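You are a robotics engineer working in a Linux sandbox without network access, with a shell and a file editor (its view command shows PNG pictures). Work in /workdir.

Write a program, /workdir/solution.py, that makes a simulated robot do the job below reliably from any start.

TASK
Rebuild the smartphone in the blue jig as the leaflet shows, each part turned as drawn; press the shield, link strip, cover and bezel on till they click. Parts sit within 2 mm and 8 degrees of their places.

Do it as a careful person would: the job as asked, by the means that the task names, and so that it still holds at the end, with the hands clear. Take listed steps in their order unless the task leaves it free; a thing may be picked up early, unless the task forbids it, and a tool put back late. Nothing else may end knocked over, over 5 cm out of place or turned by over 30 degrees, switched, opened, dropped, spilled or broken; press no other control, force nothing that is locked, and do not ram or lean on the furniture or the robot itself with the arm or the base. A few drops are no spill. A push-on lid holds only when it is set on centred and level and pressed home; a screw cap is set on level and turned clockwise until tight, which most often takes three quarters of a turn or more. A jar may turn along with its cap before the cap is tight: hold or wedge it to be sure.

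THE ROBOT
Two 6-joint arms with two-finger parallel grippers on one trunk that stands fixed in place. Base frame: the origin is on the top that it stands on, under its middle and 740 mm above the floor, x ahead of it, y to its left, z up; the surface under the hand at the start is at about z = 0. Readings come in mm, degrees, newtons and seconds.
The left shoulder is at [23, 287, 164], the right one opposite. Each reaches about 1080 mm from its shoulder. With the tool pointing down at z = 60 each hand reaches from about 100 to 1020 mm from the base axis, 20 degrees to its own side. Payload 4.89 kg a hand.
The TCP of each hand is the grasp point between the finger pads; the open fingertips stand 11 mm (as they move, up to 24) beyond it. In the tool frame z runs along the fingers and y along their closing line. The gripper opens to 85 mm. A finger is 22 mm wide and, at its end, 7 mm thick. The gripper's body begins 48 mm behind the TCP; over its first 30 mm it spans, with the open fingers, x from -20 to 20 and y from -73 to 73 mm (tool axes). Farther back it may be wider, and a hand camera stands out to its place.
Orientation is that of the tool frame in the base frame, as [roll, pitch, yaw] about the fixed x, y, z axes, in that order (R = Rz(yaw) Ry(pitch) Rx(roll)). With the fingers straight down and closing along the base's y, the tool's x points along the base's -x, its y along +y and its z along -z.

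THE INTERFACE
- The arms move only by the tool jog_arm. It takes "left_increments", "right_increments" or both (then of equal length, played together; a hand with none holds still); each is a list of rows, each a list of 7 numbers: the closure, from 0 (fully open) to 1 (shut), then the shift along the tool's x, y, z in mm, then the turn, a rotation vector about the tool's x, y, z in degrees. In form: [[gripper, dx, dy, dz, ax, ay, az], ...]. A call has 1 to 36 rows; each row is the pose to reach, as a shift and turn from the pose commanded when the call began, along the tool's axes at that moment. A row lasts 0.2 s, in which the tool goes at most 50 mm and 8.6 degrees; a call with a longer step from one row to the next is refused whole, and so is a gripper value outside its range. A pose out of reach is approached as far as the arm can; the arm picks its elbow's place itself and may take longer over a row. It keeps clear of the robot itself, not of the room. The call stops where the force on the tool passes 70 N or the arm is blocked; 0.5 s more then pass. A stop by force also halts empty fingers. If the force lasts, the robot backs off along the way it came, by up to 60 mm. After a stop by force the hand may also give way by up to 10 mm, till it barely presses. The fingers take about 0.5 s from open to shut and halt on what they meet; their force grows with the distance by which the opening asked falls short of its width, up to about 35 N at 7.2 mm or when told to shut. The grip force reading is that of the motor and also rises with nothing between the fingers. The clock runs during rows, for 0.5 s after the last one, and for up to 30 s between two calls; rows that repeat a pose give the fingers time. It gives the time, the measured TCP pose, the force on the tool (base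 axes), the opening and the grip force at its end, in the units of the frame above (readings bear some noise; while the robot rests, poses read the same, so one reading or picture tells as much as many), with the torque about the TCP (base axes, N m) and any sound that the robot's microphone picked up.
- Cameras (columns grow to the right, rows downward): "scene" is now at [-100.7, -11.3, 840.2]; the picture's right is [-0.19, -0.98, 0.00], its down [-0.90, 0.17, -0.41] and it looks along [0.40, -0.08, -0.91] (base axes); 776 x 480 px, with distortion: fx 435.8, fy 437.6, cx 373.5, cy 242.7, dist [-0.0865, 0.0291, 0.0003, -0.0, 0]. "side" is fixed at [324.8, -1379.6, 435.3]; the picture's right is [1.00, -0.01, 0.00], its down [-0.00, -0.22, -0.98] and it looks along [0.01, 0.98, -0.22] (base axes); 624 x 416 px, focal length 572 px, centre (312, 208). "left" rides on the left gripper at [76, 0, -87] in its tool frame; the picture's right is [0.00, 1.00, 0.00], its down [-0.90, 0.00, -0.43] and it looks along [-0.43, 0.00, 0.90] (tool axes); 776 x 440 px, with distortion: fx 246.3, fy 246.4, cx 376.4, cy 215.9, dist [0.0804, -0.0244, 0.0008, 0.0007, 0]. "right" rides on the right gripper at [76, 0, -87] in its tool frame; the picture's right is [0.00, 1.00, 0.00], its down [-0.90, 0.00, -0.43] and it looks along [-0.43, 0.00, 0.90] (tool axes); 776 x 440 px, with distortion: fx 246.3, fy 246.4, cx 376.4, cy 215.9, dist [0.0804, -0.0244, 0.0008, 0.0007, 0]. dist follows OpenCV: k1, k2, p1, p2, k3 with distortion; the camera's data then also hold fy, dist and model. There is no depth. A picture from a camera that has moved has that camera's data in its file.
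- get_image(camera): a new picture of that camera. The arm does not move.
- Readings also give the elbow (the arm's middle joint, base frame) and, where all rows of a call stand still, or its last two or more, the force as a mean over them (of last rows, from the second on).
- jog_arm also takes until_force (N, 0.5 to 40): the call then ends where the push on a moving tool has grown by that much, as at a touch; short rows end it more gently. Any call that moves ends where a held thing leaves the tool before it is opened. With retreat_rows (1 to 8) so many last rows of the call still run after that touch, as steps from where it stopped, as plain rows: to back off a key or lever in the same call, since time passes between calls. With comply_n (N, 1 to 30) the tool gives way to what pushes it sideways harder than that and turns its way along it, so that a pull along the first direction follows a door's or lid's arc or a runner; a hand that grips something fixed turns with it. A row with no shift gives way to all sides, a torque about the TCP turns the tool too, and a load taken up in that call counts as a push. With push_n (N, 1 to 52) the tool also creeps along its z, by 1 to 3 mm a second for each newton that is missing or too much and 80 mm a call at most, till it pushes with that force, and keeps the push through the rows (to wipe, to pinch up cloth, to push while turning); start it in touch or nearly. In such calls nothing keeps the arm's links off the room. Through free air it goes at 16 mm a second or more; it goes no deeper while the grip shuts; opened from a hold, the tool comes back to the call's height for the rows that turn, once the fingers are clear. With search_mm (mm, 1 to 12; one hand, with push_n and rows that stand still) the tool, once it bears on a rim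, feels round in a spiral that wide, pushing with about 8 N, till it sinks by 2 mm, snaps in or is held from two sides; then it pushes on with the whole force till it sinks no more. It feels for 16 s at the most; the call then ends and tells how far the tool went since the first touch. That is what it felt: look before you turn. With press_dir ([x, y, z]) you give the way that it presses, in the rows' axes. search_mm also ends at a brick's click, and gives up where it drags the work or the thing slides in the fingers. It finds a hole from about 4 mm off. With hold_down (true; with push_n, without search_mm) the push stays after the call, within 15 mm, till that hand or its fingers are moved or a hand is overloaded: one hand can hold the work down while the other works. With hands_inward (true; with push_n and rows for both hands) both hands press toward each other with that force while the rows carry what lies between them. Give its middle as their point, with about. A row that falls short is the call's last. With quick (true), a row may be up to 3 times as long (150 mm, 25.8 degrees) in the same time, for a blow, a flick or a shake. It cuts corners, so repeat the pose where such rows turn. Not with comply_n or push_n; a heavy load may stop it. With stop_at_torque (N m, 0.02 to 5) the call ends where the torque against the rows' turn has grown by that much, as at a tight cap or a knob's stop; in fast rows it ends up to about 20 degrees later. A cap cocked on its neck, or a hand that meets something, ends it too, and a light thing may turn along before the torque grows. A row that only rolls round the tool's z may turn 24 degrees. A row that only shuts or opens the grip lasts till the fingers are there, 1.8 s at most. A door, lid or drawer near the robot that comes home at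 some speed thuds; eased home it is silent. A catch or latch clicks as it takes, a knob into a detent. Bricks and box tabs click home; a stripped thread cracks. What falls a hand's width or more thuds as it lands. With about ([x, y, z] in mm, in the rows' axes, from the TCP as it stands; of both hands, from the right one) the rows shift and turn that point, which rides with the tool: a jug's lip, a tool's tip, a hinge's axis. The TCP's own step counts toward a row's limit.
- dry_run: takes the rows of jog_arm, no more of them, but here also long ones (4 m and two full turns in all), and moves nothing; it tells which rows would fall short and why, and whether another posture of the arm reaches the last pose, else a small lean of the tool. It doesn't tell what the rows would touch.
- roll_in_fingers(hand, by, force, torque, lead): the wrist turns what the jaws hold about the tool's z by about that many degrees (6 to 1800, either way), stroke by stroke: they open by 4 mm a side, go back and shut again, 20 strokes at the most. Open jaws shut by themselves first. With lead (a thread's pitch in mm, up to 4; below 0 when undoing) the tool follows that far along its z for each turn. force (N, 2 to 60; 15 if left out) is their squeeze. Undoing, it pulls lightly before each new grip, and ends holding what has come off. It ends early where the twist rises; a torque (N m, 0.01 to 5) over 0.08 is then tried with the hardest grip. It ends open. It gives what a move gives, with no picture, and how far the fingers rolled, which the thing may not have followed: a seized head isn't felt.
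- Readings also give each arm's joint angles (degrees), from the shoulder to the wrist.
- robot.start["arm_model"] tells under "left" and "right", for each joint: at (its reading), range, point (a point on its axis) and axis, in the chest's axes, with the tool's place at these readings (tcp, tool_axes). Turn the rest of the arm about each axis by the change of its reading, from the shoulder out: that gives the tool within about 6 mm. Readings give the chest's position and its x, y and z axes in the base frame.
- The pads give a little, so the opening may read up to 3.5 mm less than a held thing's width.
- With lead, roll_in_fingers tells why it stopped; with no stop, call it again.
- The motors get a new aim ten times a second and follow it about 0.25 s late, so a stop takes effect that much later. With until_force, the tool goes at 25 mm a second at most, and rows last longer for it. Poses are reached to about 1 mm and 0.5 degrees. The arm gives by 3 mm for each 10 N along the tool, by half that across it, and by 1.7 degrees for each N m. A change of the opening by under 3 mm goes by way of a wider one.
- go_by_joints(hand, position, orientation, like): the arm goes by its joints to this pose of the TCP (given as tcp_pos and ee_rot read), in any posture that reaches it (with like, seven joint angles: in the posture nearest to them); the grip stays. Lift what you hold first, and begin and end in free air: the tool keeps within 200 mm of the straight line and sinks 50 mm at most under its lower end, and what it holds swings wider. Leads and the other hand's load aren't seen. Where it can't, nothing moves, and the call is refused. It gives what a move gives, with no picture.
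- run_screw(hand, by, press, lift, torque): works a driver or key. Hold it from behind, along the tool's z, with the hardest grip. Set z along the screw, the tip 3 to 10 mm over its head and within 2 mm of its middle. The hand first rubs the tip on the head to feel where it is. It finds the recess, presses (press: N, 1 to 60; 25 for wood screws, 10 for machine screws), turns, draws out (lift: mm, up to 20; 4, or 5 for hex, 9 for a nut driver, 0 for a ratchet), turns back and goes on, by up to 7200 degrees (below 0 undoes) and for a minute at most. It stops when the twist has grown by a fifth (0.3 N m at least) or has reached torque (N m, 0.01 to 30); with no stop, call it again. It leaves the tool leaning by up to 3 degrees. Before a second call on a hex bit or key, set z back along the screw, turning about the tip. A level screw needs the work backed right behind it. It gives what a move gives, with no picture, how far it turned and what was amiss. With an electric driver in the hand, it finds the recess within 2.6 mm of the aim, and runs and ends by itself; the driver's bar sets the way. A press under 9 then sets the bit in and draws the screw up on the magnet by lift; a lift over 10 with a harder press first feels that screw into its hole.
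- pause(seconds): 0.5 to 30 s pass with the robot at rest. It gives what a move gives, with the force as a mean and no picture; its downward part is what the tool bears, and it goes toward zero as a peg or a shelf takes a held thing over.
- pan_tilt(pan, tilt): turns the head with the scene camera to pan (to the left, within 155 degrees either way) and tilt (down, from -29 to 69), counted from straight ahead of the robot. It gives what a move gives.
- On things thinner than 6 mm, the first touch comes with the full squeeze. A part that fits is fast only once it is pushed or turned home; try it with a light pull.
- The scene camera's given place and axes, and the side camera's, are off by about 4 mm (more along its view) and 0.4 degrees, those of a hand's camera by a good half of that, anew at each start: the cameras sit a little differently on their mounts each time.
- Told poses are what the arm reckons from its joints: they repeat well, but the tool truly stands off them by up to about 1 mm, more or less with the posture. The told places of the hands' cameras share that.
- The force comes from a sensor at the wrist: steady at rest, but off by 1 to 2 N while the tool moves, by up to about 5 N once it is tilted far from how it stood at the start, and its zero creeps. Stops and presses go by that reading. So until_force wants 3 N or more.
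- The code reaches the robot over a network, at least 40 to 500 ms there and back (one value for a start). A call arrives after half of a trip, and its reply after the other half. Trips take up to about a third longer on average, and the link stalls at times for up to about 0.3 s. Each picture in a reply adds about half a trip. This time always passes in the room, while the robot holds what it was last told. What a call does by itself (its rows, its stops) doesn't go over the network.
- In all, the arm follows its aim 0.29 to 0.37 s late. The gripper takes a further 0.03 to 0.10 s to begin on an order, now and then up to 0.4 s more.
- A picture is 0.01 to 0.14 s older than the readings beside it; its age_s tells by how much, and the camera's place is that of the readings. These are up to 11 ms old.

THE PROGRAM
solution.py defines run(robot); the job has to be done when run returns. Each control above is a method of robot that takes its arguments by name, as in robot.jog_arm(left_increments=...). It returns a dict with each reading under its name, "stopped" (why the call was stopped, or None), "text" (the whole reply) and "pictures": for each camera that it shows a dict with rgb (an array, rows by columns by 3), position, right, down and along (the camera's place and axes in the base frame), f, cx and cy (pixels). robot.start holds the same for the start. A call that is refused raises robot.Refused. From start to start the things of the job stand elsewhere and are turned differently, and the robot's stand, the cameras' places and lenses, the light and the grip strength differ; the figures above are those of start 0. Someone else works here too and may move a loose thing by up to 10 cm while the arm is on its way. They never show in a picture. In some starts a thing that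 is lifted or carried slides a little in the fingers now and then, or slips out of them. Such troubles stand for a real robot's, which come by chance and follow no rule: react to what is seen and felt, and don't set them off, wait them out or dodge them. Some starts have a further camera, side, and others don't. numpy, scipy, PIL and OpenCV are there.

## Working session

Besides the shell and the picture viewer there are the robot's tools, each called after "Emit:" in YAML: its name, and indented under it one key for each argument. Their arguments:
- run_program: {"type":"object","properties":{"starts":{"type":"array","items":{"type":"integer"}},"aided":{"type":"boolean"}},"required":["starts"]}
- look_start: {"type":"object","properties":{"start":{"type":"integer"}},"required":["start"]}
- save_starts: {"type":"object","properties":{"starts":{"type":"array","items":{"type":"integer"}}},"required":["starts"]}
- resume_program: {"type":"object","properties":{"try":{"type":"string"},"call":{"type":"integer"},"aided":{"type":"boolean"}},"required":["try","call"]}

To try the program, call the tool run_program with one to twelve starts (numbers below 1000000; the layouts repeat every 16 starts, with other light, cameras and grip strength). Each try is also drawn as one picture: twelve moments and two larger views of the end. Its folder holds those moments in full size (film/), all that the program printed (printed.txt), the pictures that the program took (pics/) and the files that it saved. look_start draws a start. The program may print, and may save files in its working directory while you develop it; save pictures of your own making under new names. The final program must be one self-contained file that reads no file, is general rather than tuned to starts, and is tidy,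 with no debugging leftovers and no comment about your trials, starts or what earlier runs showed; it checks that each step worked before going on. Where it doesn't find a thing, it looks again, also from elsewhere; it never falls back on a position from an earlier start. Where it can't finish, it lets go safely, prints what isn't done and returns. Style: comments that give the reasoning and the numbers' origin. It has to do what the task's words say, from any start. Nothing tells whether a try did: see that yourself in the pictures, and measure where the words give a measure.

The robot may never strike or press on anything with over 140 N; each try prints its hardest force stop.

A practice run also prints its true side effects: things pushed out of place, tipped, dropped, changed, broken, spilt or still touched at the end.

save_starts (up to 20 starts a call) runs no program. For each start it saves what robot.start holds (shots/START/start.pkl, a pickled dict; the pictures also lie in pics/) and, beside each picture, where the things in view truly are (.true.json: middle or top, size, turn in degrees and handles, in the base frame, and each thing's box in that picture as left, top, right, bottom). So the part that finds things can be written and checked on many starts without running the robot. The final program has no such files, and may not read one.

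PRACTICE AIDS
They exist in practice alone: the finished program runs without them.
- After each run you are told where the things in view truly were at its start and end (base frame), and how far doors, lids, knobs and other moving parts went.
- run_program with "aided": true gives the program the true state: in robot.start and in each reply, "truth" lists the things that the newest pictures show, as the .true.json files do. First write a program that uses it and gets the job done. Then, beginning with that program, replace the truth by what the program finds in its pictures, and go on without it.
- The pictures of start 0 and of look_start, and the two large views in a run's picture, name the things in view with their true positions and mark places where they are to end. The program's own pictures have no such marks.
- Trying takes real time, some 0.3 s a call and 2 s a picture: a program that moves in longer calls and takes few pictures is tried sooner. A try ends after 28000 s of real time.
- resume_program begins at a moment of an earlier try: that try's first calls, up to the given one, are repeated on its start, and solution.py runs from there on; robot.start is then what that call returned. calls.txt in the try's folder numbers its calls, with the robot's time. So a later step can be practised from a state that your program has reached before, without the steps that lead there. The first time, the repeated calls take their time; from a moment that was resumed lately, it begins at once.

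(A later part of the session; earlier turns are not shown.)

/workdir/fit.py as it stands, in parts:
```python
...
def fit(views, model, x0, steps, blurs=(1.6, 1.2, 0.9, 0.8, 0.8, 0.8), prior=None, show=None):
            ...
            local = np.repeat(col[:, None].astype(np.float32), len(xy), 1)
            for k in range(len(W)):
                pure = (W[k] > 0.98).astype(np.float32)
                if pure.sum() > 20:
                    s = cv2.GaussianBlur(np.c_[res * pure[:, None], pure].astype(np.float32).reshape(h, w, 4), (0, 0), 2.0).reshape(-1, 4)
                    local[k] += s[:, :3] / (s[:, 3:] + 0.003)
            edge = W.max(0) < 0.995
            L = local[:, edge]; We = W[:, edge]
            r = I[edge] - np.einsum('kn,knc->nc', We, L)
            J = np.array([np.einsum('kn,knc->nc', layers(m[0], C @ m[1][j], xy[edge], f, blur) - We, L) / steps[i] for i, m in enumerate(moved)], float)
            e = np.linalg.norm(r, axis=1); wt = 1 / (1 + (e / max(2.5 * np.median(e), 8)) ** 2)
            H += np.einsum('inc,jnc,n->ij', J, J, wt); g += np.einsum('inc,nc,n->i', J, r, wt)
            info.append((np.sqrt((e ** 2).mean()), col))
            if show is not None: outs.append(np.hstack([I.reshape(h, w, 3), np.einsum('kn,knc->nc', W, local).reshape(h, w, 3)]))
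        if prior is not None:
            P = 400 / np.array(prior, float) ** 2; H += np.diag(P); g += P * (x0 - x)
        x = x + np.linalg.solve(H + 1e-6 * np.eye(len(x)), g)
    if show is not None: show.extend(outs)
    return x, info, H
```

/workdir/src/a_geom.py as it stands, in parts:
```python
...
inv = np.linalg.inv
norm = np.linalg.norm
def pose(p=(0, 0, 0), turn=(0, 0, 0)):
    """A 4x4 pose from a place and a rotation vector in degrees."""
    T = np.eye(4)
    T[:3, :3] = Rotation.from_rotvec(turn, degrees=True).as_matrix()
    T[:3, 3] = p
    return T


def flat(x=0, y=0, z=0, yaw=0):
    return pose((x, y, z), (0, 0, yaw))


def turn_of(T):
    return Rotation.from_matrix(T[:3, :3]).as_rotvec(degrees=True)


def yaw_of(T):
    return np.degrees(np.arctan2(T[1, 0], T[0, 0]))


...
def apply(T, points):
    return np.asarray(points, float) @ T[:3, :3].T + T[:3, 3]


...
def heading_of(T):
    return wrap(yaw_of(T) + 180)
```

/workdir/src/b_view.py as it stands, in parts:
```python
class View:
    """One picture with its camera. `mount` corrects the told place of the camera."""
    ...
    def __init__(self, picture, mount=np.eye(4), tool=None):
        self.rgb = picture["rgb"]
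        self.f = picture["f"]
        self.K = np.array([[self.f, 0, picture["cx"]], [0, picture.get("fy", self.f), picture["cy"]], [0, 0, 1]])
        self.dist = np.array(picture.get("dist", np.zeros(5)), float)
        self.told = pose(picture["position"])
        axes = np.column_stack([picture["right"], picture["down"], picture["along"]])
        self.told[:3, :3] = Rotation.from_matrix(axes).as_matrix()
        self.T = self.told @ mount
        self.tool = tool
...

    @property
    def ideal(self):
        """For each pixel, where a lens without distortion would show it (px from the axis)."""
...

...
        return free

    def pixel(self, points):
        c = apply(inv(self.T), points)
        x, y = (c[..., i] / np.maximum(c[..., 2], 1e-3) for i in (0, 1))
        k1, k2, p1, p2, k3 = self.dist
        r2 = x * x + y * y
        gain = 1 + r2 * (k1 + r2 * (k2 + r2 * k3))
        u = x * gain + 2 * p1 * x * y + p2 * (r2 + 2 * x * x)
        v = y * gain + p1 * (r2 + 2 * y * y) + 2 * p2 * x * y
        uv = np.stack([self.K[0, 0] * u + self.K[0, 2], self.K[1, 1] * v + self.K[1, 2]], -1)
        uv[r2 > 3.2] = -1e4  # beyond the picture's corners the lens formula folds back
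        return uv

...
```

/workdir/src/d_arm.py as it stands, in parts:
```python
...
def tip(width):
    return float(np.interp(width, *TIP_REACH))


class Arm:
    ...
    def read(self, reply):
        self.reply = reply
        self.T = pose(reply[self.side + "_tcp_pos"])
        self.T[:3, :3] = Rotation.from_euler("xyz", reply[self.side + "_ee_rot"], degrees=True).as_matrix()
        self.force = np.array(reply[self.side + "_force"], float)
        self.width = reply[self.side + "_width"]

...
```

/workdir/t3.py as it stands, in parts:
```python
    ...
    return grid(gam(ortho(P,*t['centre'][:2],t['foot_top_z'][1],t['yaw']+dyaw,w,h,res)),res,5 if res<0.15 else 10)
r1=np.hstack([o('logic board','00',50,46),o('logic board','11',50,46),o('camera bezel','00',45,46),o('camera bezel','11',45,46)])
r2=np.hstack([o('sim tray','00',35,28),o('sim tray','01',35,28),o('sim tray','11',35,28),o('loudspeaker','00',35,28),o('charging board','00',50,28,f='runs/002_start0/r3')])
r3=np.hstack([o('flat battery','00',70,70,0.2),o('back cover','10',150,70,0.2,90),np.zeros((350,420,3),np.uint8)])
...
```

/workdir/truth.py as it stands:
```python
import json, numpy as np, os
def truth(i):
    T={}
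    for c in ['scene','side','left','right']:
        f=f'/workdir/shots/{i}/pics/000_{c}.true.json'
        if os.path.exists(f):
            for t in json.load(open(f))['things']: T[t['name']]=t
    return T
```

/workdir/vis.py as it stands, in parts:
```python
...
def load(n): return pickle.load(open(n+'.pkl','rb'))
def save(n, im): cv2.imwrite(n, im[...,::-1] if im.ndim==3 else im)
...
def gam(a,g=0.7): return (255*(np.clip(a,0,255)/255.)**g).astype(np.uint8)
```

View /workdir/tmp/a.png

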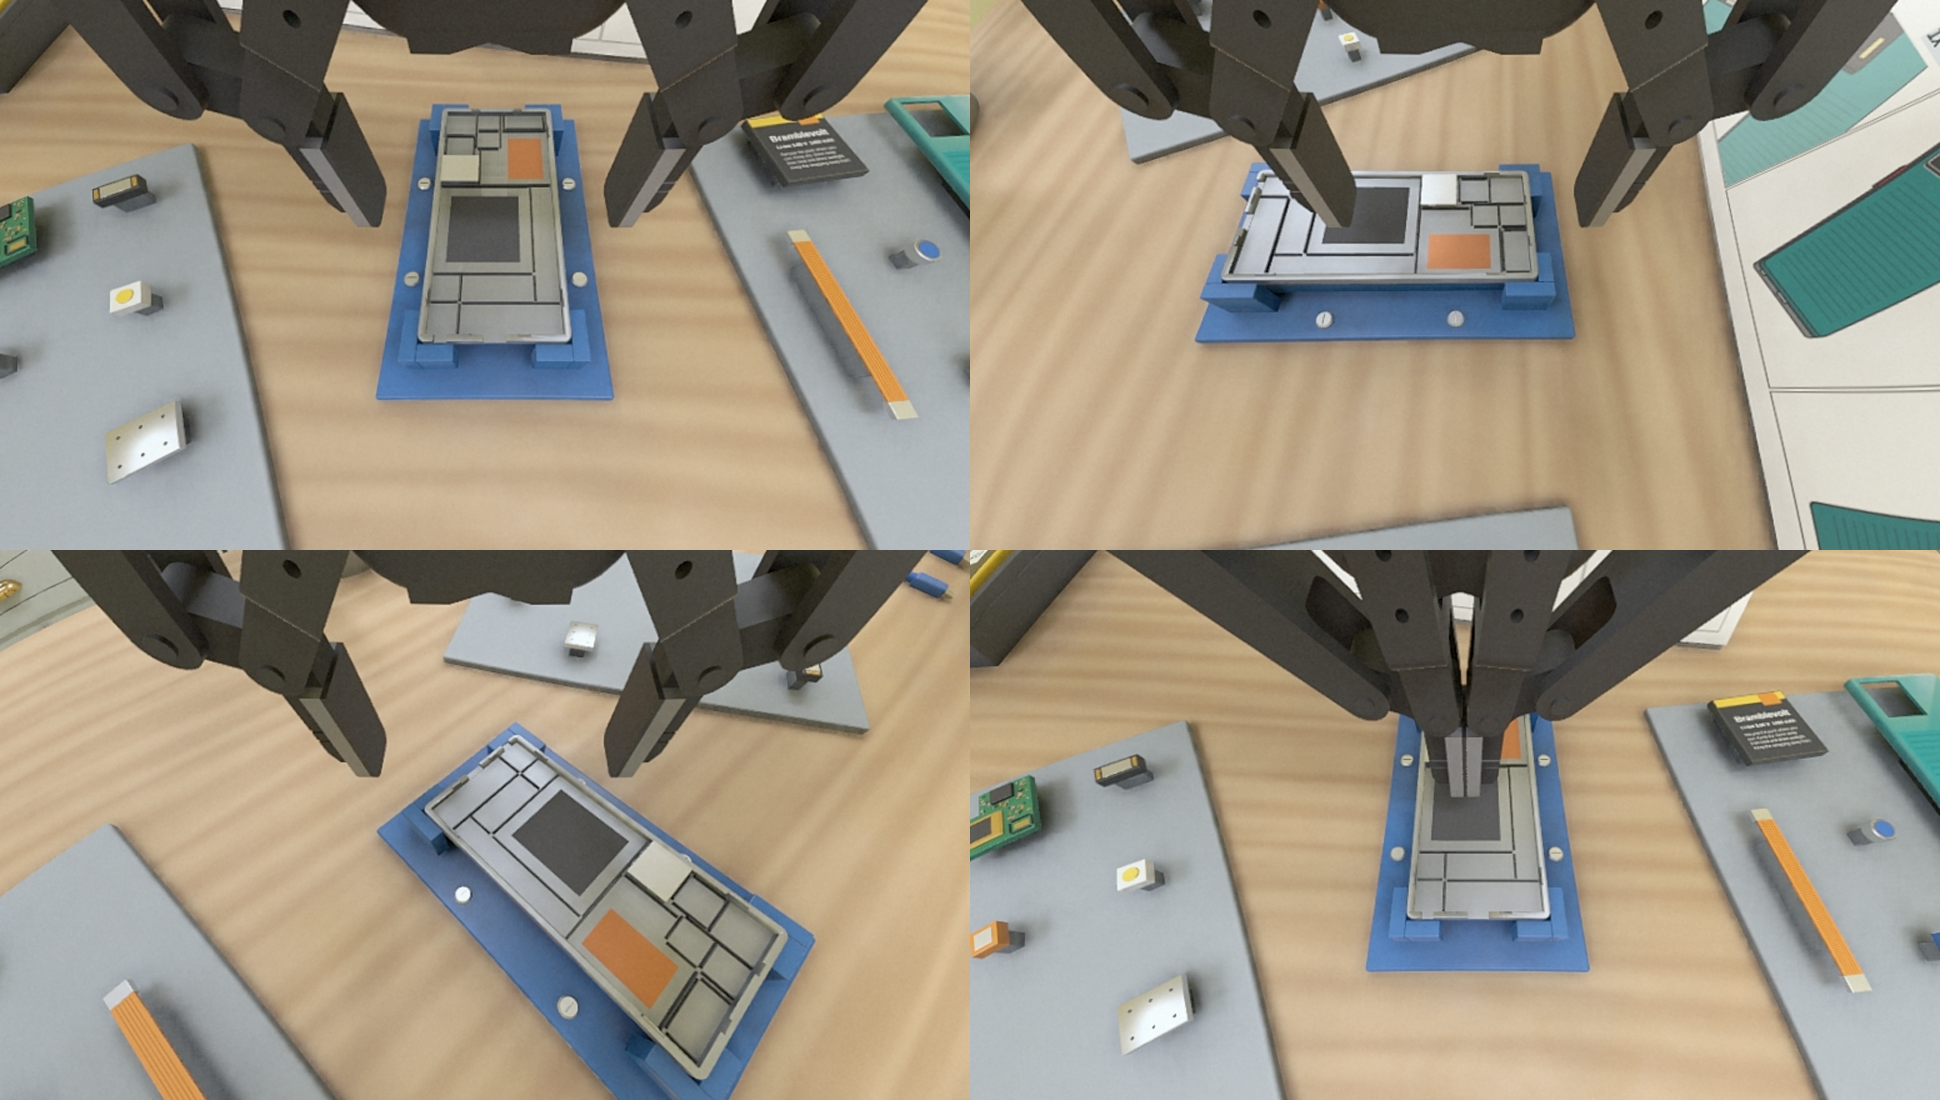

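```bash
cd /workdir; cat > src/c_fit.py <<'E'


# A model is a list of convex faces (corners, colour), each painted over the ones before it.

def block(u, v, w, h, z0, z1, colour, r=0.0):
    """A w x h block round (u, v) from height z0 to z1 with corner radius r; z0 = z1 is a print."""
    t = np.radians(np.arange(0, 91, 15 if 2 * r >= min(w, h) else 30) if r else [0])
    q = np.column_stack([w / 2 - r + r * np.cos(t), h / 2 - r + r * np.sin(t)])
    ring = np.vstack([q, (q * [-1, 1])[::-1], -q, (q * [1, -1])[::-1]]) + [u, v]
    top, foot = (np.column_stack([ring, np.full(len(ring), z)]) for z in (z1, z0))
    flanks = [(np.vstack([top, foot]), 0.6 * np.array(colour))] if z1 != z0 else []
    return flanks + [(top, np.array(colour, float))]


def disc(u, v, d, z0, z1, colour):
    return block(u, v, d, d, z0, z1, colour, d / 2)


def inside(corners, xy):
    """How far each of the points xy lies inside the corners' hull."""
    hull = cv2.convexHull(corners.astype(np.float32))[:, 0]
    edge = np.roll(hull, -1, 0) - hull
    length = norm(edge, axis=1)
    real = length > 1e-2
    normal = edge[real, ::-1] * np.float32([-1, 1]) / length[real, None]
    return (normal @ xy.T - (normal * hull[real]).sum(1)[:, None]).min(0)


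def shares(faces, T, f, xy, blur):
    """Each face's share of each pixel (row 0: the background); T is the model's pose in the camera."""
    W = np.empty((len(faces) + 1, len(xy)), np.float32)
    W[0] = 1
    for k in range(len(faces), 0, -1):
        c = apply(T, faces[k - 1][0])
        W[k] = W[0] * ndtr(inside(f * c[:, :2] / c[:, 2:], xy) / blur)
        W[0] -= W[k]
    return W


class Patch:
    """The piece of a picture round a model, with the colours that the model's faces have in it.

    Metal changes its colour with the angle and the light differs from day to day, so the colours
    are taken from the picture, and only the edges between them decide the pose."""

    def __init__(self, view, faces, T, blur):
        self.view, self.blur = view, blur
        uv = view.pixel(apply(view.T @ T, np.vstack([face[0] for face in faces])))
        uv = uv[uv[:, 0] > -1e3]
        size = view.rgb.shape[1::-1]
        lo = np.clip(uv.min(0, initial=1e4) - 9, 0, size).astype(int)
        hi = np.clip(uv.max(0, initial=0) + 10, 0, size).astype(int)
        self.seen = (hi - lo >= 12).all()
        if not self.seen:
            return
        window = np.s_[lo[1]:hi[1], lo[0]:hi[0]]
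        rgb = view.rgb[window].astype(np.float32)
        if blur > LENS_BLUR:
            rgb = cv2.GaussianBlur(rgb, (0, 0), np.sqrt(blur ** 2 - LENS_BLUR ** 2))
        self.shape, rgb, xy = rgb.shape, rgb.reshape(-1, 3), view.ideal[window].reshape(-1, 2)
        W = shares(faces, T, view.f, xy, blur)
        free = view.unhidden(xy)
        A = (W * free).astype(float)
        self.colours = np.linalg.solve(A @ A.T + 0.3 * np.eye(len(A)), A @ rgb + 0.3 * rgb.mean(0))
        self.areas = A.sum(1)
        rest = rgb - W.T @ self.colours
        edge = (W.max(0) < 0.995) & free
        self.seen = edge.sum() > 30
        # Shadows and sheen: each face's colour follows its own plain pixels nearby.
        self.local = np.repeat(self.colours[:, None].astype(np.float32), edge.sum(), 1)
        for k, plain in enumerate(A > 0.98):
            if plain.sum() > 20:
                sums = np.column_stack([rest * plain[:, None], plain]).astype(np.float32)
                sums = cv2.GaussianBlur(sums.reshape(*self.shape[:2], 4), (0, 0), 2.0).reshape(-1, 4)[edge]
                self.local[k] += sums[:, :3] / (sums[:, 3:] + 0.003)
        self.xy, self.rgb, self.edge = xy[edge], rgb[edge], edge
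        self.drawn = np.einsum("kn,knc->nc", W[:, edge], self.local)

    def draw(self, faces, T):
        return np.einsum("kn,knc->nc", shares(faces, T, self.view.f, self.xy, self.blur), self.local)


LENS_BLUR = 0.8  # px, the width of a sharp edge in the hands' pictures


def fit(views, model, spread, blurs=(2.0, 1.6, 1.2, 1.0, 0.8, 0.8, 0.8)):
    """Gauss-Newton fit of a drawn model to pictures, from blurred to sharp.

    model(x) gives the faces and their pose in each view's camera; x starts at zero and is
    expected within `spread` of it. Returns x and the last patches."""
    x, step = np.zeros(len(spread)), 0.05
    for blur in blurs:
        faces, poses = model(x)
        moved = [model(x + step * e) for e in np.eye(len(x))]
        H = np.diag((20 / np.array(spread, float)) ** 2)  # 20: a pixel's scatter in grey levels
        g = -H @ x
        patches = [Patch(view, faces, T, blur) for view, T in zip(views, poses)]
        for k, patch in enumerate(patches):
            if patch.seen:
                rest = patch.rgb - patch.drawn
                J = np.array([patch.draw(m[0], m[1][k]) - patch.drawn for m in moved], float) / step
                miss = norm(rest, axis=1)
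                weight = 1 / (1 + (miss / max(2.5 * np.median(miss), 8)) ** 2)
                H += np.einsum("inc,jnc,n->ij", J, J, weight)
                g += np.einsum("inc,nc,n->i", J, rest, weight)
        x = x + np.linalg.solve(H, g)
    return x, [patch for patch in patches if patch.seen]
E
python3 - <<'E'
import re
s=open('/workdir/src/b_view.py').read()
s=s.replace('''        self.tool = tool
''','''        self.tool = tool
        self.hidden = []
''').replace('''    def pixel(self, points):''','''    def unhidden(self, xy):
        """Which of the ideal pixels xy no finger covers (`hidden`: convex bodies, base frame)."""
        free = np.ones(len(xy), bool)
        for body in self.hidden:
            c = apply(inv(self.T), body)
            free &= inside(self.f * c[:, :2] / c[:, 2:], xy) < -1.5
        return free

    def pixel(self, points):''')
open('/workdir/src/b_view.py','w').write(s)
E
cat > dev.py <<'E'
import pickle, glob, time
for f in sorted(glob.glob('/workdir/src/[a-y]_*.py')): exec(compile(open(f).read(), f, 'exec'))
from vis import save, load, gam, grid
def sheet(patches, k=4, n=5):
    out=[]
    for p in patches:
        a=np.zeros((p.shape[0]*p.shape[1],3)); b=a.copy(); a[p.edge]=p.rgb; b[p.edge]=p.drawn
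        out.append(np.vstack([a.reshape(p.shape)[::-1,::-1],b.reshape(p.shape)[::-1,::-1]]))
    return tile([cv2.resize(o,None,fx=k,fy=k,interpolation=cv2.INTER_NEAREST) for o in out],n)
def tile(ims,n):
    rows=[]
    for i in range(0,len(ims),n):
        r=ims[i:i+n]; h=max(a.shape[0] for a in r)
        rows.append(np.hstack([np.pad(a,((0,h-a.shape[0]+4),(0,4),(0,0))) for a in r]))
    w=max(a.shape[1] for a in rows)
    return np.vstack([np.pad(a,((0,0),(0,w-a.shape[1]),(0,0))) for a in rows])
np.set_printoptions(suppress=True, linewidth=200, precision=2)
E
cat > t9.py <<'E'
from dev import *
fix,F=pickle.load(open('tmp/cal.pkl','rb'))
D=[load(f'runs/007_start0/j{k}') for k in range(15)]
V=[View(d['P'],fix,d['T']) for d in D]
def fingers(T,w):
    out=[]
    for s in (1,-1):
        c=np.array([[x,s*(w/2+y),tip(w)-z] for x in (-12,12) for y,z in ((-0.5,-0.5),(8,-0.5),(-0.5,45),(22,45))])
        out.append(apply(T,c))
        out.append(apply(T,[[x,s*y,z] for x in (-20,20) for y,z in ((w/2-6,-22),(w/2+22,-22),(10,-70),(75,-70))]))
    out.append(apply(T,[[x,y,z] for x in (-38,38) for y in (-40,40) for z in (-70,-50)]))
    return out
for v in V: v.hidden=fingers(v.tool,85)
pads=block(-5.6,-11.5,32.6,36.55,0,0,(50,50,50))+block(14.78,32.09,17.8,27.8,0,0,(200,100,50))
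def model(x):
    M=fix@pose(x[:3],x[3:6]); G=F@flat(x[6],x[7],0,x[8])
    return pads,[inv(v.told@M)@G for v in V]
t=time.time(); x,P=fit(V,model,[3]*9); print(x,time.time()-t,len(P))
fix=fix@pose(x[:3],x[3:6]); F=F@flat(x[6],x[7],0,x[8]); print(fix[:3,3],turn_of(fix),F[:3,3],yaw_of(F))
pickle.dump((fix,F),open('tmp/cal7.pkl','wb'))
for v in V:
    v.T=v.told@fix
    x,p=fit([v],lambda x:(pads,[inv(v.T)@F@flat(x[0],x[1],0,x[2])]),[2,2,2]); print(heading_of(v.tool).round(),v.tool[:3,3],x, np.sqrt(((p[0].rgb-p[0].drawn)**2).mean()))
save('tmp/a.png',gam(sheet(P,2,8)))
E
python3 t9.py
```

```text
[ 0.16 -1.72  0.43 -0.74 -0.07 -0.01  0.05 -0.05  0.02] 1.0377590656280518 15
[-1.49 -2.15  1.42] [-0.51  0.06 -0.12] [326.69 -79.16  23.02] -90.1245804977035
0.0 [307.  -80.1  57.9] [ 0.01 -0.32  0.04] 10.614769
0.0 [357.  -80.   57.8] [-0.23 -0.01  0.09] 8.132946
0.0 [407.  -79.8  58.1] [0.02 0.29 0.06] 11.684127
90.0 [362.1 -90.3  58.1] [-0.1   0.13 -0.08] 15.187039
90.0 [292.2 -90.1  58.2] [ 0.07  0.15 -0.05] 10.873748
90.0 [326.6 -40.6  57.8] [0.06 0.08 0.09] 10.906626
135.0 [316.  -80.7  58.3] [-0.05 -0.07 -0.14] 12.815276
135.0 [277.  -80.2  57.9] [ 0.06  0.03 -0.12] 10.591815
135.0 [247.3 -50.4  57.9] [ 0.07 -0.04  0.07] 11.336269
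-90.0 [361.9 -70.3  58.6] [ 0.19  0.19 -0.19] 15.170114
-90.0 [292.1 -70.1  58.4] [-0.21 -0.18  0.12] 12.504425
-90.0 [ 326.4 -119.7   58.1] [-0.13  0.03 -0.06] 12.163189
-100.0 [316.9 -80.3  58.3] [-0.14 -0.01  0.03] 13.349215
-100.0 [277.4 -79.8  58.1] [-0.16 -0.11 -0.03] 10.066154
-100.0 [ 246.8 -109.5   57.8] [-0.01 -0.45  0.07] 9.484633
```

```bash
cd /workdir; cat >> dev.py <<'E'
def fingers(T,w):
    out=[]
    for s in (1,-1):
        c=np.array([[x,s*(w/2+y),tip(w)-z] for x in (-12,12) for y,z in ((-0.5,-0.5),(8,-0.5),(-0.5,45),(22,45))])
        out.append(apply(T,c))
        out.append(apply(T,[[x,s*y,z] for x in (-20,20) for y,z in ((w/2-6,-22),(w/2+22,-22),(10,-70),(75,-70))]))
    out.append(apply(T,[[x,y,z] for x in (-38,38) for y in (-40,40) for z in (-70,-50)]))
    return out
E
cat > t9.py <<'E'
from dev import *
fix,F=pickle.load(open('tmp/cal7.pkl','rb'))
D=[load(f'runs/007_start0/j{k}') for k in range(15)]
V=[View(d['P'],fix,d['T']) for d in D]
for v in V: v.hidden=fingers(v.tool,85)
def pads(y): return block(-5.6,-11.5,32.6+y[0],36.55+y[1],0,0,(50,50,50))+block(14.78+y[2],32.09+y[3],17.8+y[4],27.8+y[5],0,0,(200,100,50))
for name,sp in (('pads',[1]*6+[1e-3]*7),('pads+tilt',[1]*6+[1,1]+[1e-3]*5),('pads+lean',[1]*6+[1e-3]*2+[1,1]+[1e-3]*3),('pads+f',[1]*6+[1e-3]*4+[2,2,2]),('all',[1]*6+[1]*4+[2]*3)):
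    def model(x):
        M=fix@pose(x[:3],x[3:6]); G=F@flat(x[6],x[7],0,x[8])@pose(turn=(x[15],x[16],0))
        S=np.eye(4); S[0,0]=S[1,1]=1+x[19]/100; S[0,2]=x[20]/246; S[1,2]=x[21]/246
        out=[]
        for v in V:
            L=pose(v.tool[:3,3])@pose(turn=(x[17],x[18],0))@pose(-v.tool[:3,3])
            out.append(S@inv(L@v.told@M)@G)
        return pads(x[9:15]),out
    x,P=fit(V,model,[3]*9+sp); print(name,x)
    f,Ts=model(x); R=[]
    for v,T in zip(V,Ts):
        y,p=fit([v],lambda y:(f,[T@flat(y[0],y[1],0,y[2])]),[2,2,2],(.8,.8,.8)); R.append(y)
    print(np.array(R).T, np.std(R,0))
E
python3 t9.py
```

```text
pads [ 0.08 -0.27 -0.29 -0.12 -0.04 -0.03 -0.06  0.05  0.13  0.35  0.33  0.13 -0.17  0.2   0.18  0.   -0.    0.   -0.    0.   -0.    0.  ]
[[-0.   -0.25 -0.   -0.16 -0.11  0.07 -0.08  0.02  0.1   0.34 -0.04 -0.07 -0.05 -0.1  -0.03]
 [-0.17 -0.01  0.01 -0.03  0.22  0.11 -0.1   0.11 -0.01  0.04 -0.12  0.02  0.03 -0.03 -0.36]
 [-0.05  0.01  0.04  0.01 -0.08  0.07 -0.09 -0.14 -0.12 -0.15  0.08  0.    0.08  0.05  0.14]] [0.13 0.13 0.09]
pads+tilt [ 0.01 -0.31 -0.28 -0.13 -0.01 -0.02 -0.06  0.05  0.13  0.36  0.33  0.14 -0.18  0.2   0.18 -0.04 -0.23  0.   -0.    0.   -0.    0.  ]
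[[-0.01 -0.26 -0.   -0.18 -0.08  0.07 -0.08  0.02  0.1   0.33 -0.02 -0.07 -0.04 -0.09 -0.02]
 [-0.14 -0.01  0.   -0.03  0.22  0.11 -0.1   0.11 -0.01  0.04 -0.12  0.02  0.02 -0.02 -0.34]
 [-0.04  0.    0.04  0.01 -0.1   0.06 -0.09 -0.15 -0.12 -0.11  0.04  0.02  0.1   0.05  0.14]] [0.13 0.12 0.08]
pads+lean [ 0.26 -0.41 -0.2  -0.16 -0.11 -0.08 -0.2   0.19  0.14  0.33  0.32  0.13 -0.18  0.19  0.19  0.   -0.    0.23 -0.2   0.   -0.    0.  ]
[[-0.   -0.25 -0.01 -0.05 -0.19  0.14 -0.07 -0.04  0.07  0.24 -0.04 -0.04 -0.06 -0.07  0.04]
 [-0.19 -0.06 -0.01 -0.01  0.27  0.13 -0.11  0.08 -0.01  0.08 -0.14  0.01  0.02 -0.03 -0.27]
 [-0.09 -0.    0.02  0.09  0.05  0.11 -0.06 -0.11 -0.11 -0.18  0.02 -0.03  0.06  0.01  0.1 ]] [0.11 0.13 0.08]
pads+f [ -0.43   0.82 -15.39  -2.8   -0.28   0.03  -0.04   0.1    0.12   0.33   0.38   0.1   -0.11   0.18   0.16   0.    -0.     0.    -0.    11.04  -2.24  14.78]
[[-0.12 -0.31  0.01 -0.07 -0.02 -0.01 -0.03 -0.04  0.02  0.16 -0.11 -0.02 -0.07 -0.05  0.21]
 [-0.3   0.05  0.   -0.16  0.1   0.01 -0.18  0.12  0.11  0.07 -0.1  -0.02  0.06 -0.05 -0.32]
 [ 0.01 -0.01  0.02  0.07 -0.06  0.01  0.02 -0.01 -0.05 -0.03  0.05 -0.07  0.06 -0.04 -0.  ]] [0.11 0.14 0.04]
all [ -0.44   0.72 -15.24  -2.78  -0.29   0.03  -0.14   0.14   0.12   0.32   0.38   0.1   -0.14   0.17   0.14   0.1    0.03   0.18  -0.07  10.98  -2.33  14.51]
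[[-0.14 -0.32  0.   -0.06 -0.06  0.02 -0.03 -0.05  0.01  0.1  -0.12  0.   -0.08 -0.04  0.26]
 [-0.28  0.04 -0.   -0.15  0.1   0.02 -0.19  0.11  0.1   0.11 -0.1  -0.03  0.06 -0.05 -0.26]
 [ 0.01 -0.    0.05  0.03 -0.09 -0.    0.01 -0.02 -0.06  0.03  0.07 -0.05  0.1  -0.    0.  ]] [0.12 0.13 0.05]
```

```bash
cd /workdir; cat > t9.py <<'E'
from dev import *
fix,F=pickle.load(open('tmp/cal7.pkl','rb'))
D=[load(f'runs/007_start0/j{k}') for k in range(15)]
V=[View(d['P'],fix,d['T']) for d in D]
for v in V: v.hidden=fingers(v.tool,85)
def pads(y): return block(-5.6,-11.5,33,37,0,0,(50,50,50))+block(14.9+y[0],31.9+y[1],18,28,0,0,(200,100,50))
def model(x):
    M=fix@pose(x[:3],x[3:6]); G=F@flat(x[6],x[7],0,x[8])
    return pads(x[9:]),[inv(v.told@M)@G for v in V]
x,P=fit(V,model,[3]*9+[1e-3,1]); print(x)
fix=fix@pose(x[:3],x[3:6]); F=F@flat(x[6],x[7],0,x[8]); print(fix[:3,3],turn_of(fix),F[:3,3],yaw_of(F))
pickle.dump((fix,F),open('tmp/cal7b.pkl','wb'))
from truth import truth
T=truth(0); T['vibration motor']=dict(centre=[306,-273,15],yaw=-86,size=[11,11,4],foot_top_z=[13,17])
for page,names in enumerate((['large camera','small camera','selfie camera','flash module','earpiece','vibration motor','headphone socket'],['loudspeaker','steel shield','logic board','charging board','camera bezel','sim tray'])):
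    ims=[]
    for n in names:
        t=T[n]
        for k in range(5):
            d=load(f"runs/007_start0/{n.replace(' ','_')}_{k}"); v=View(d['P'],fix)
            c=v.pixel(np.array([t['centre']],float))[0]; s=(32,58)[page]; z=(5,3)[page]
            im=cv2.getRectSubPix(v.rgb,(int(s*2.4),int(s*1.7)),tuple(map(float,c)))[::-1,::-1]
            ims.append(cv2.resize(im,None,fx=z*0.92,fy=z*0.92,interpolation=cv2.INTER_CUBIC))
    save(f'tmp/{"ab"[page]}.png',gam(tile(ims,5)))
E
python3 t9.py
```

```text
[ 0.07 -0.26 -0.34 -0.11 -0.03 -0.03 -0.06  0.04  0.11  0.    0.05]
[-1.42 -2.41  1.08] [-0.62  0.03 -0.15] [326.72 -79.1   23.02] -90.01416731192711
```

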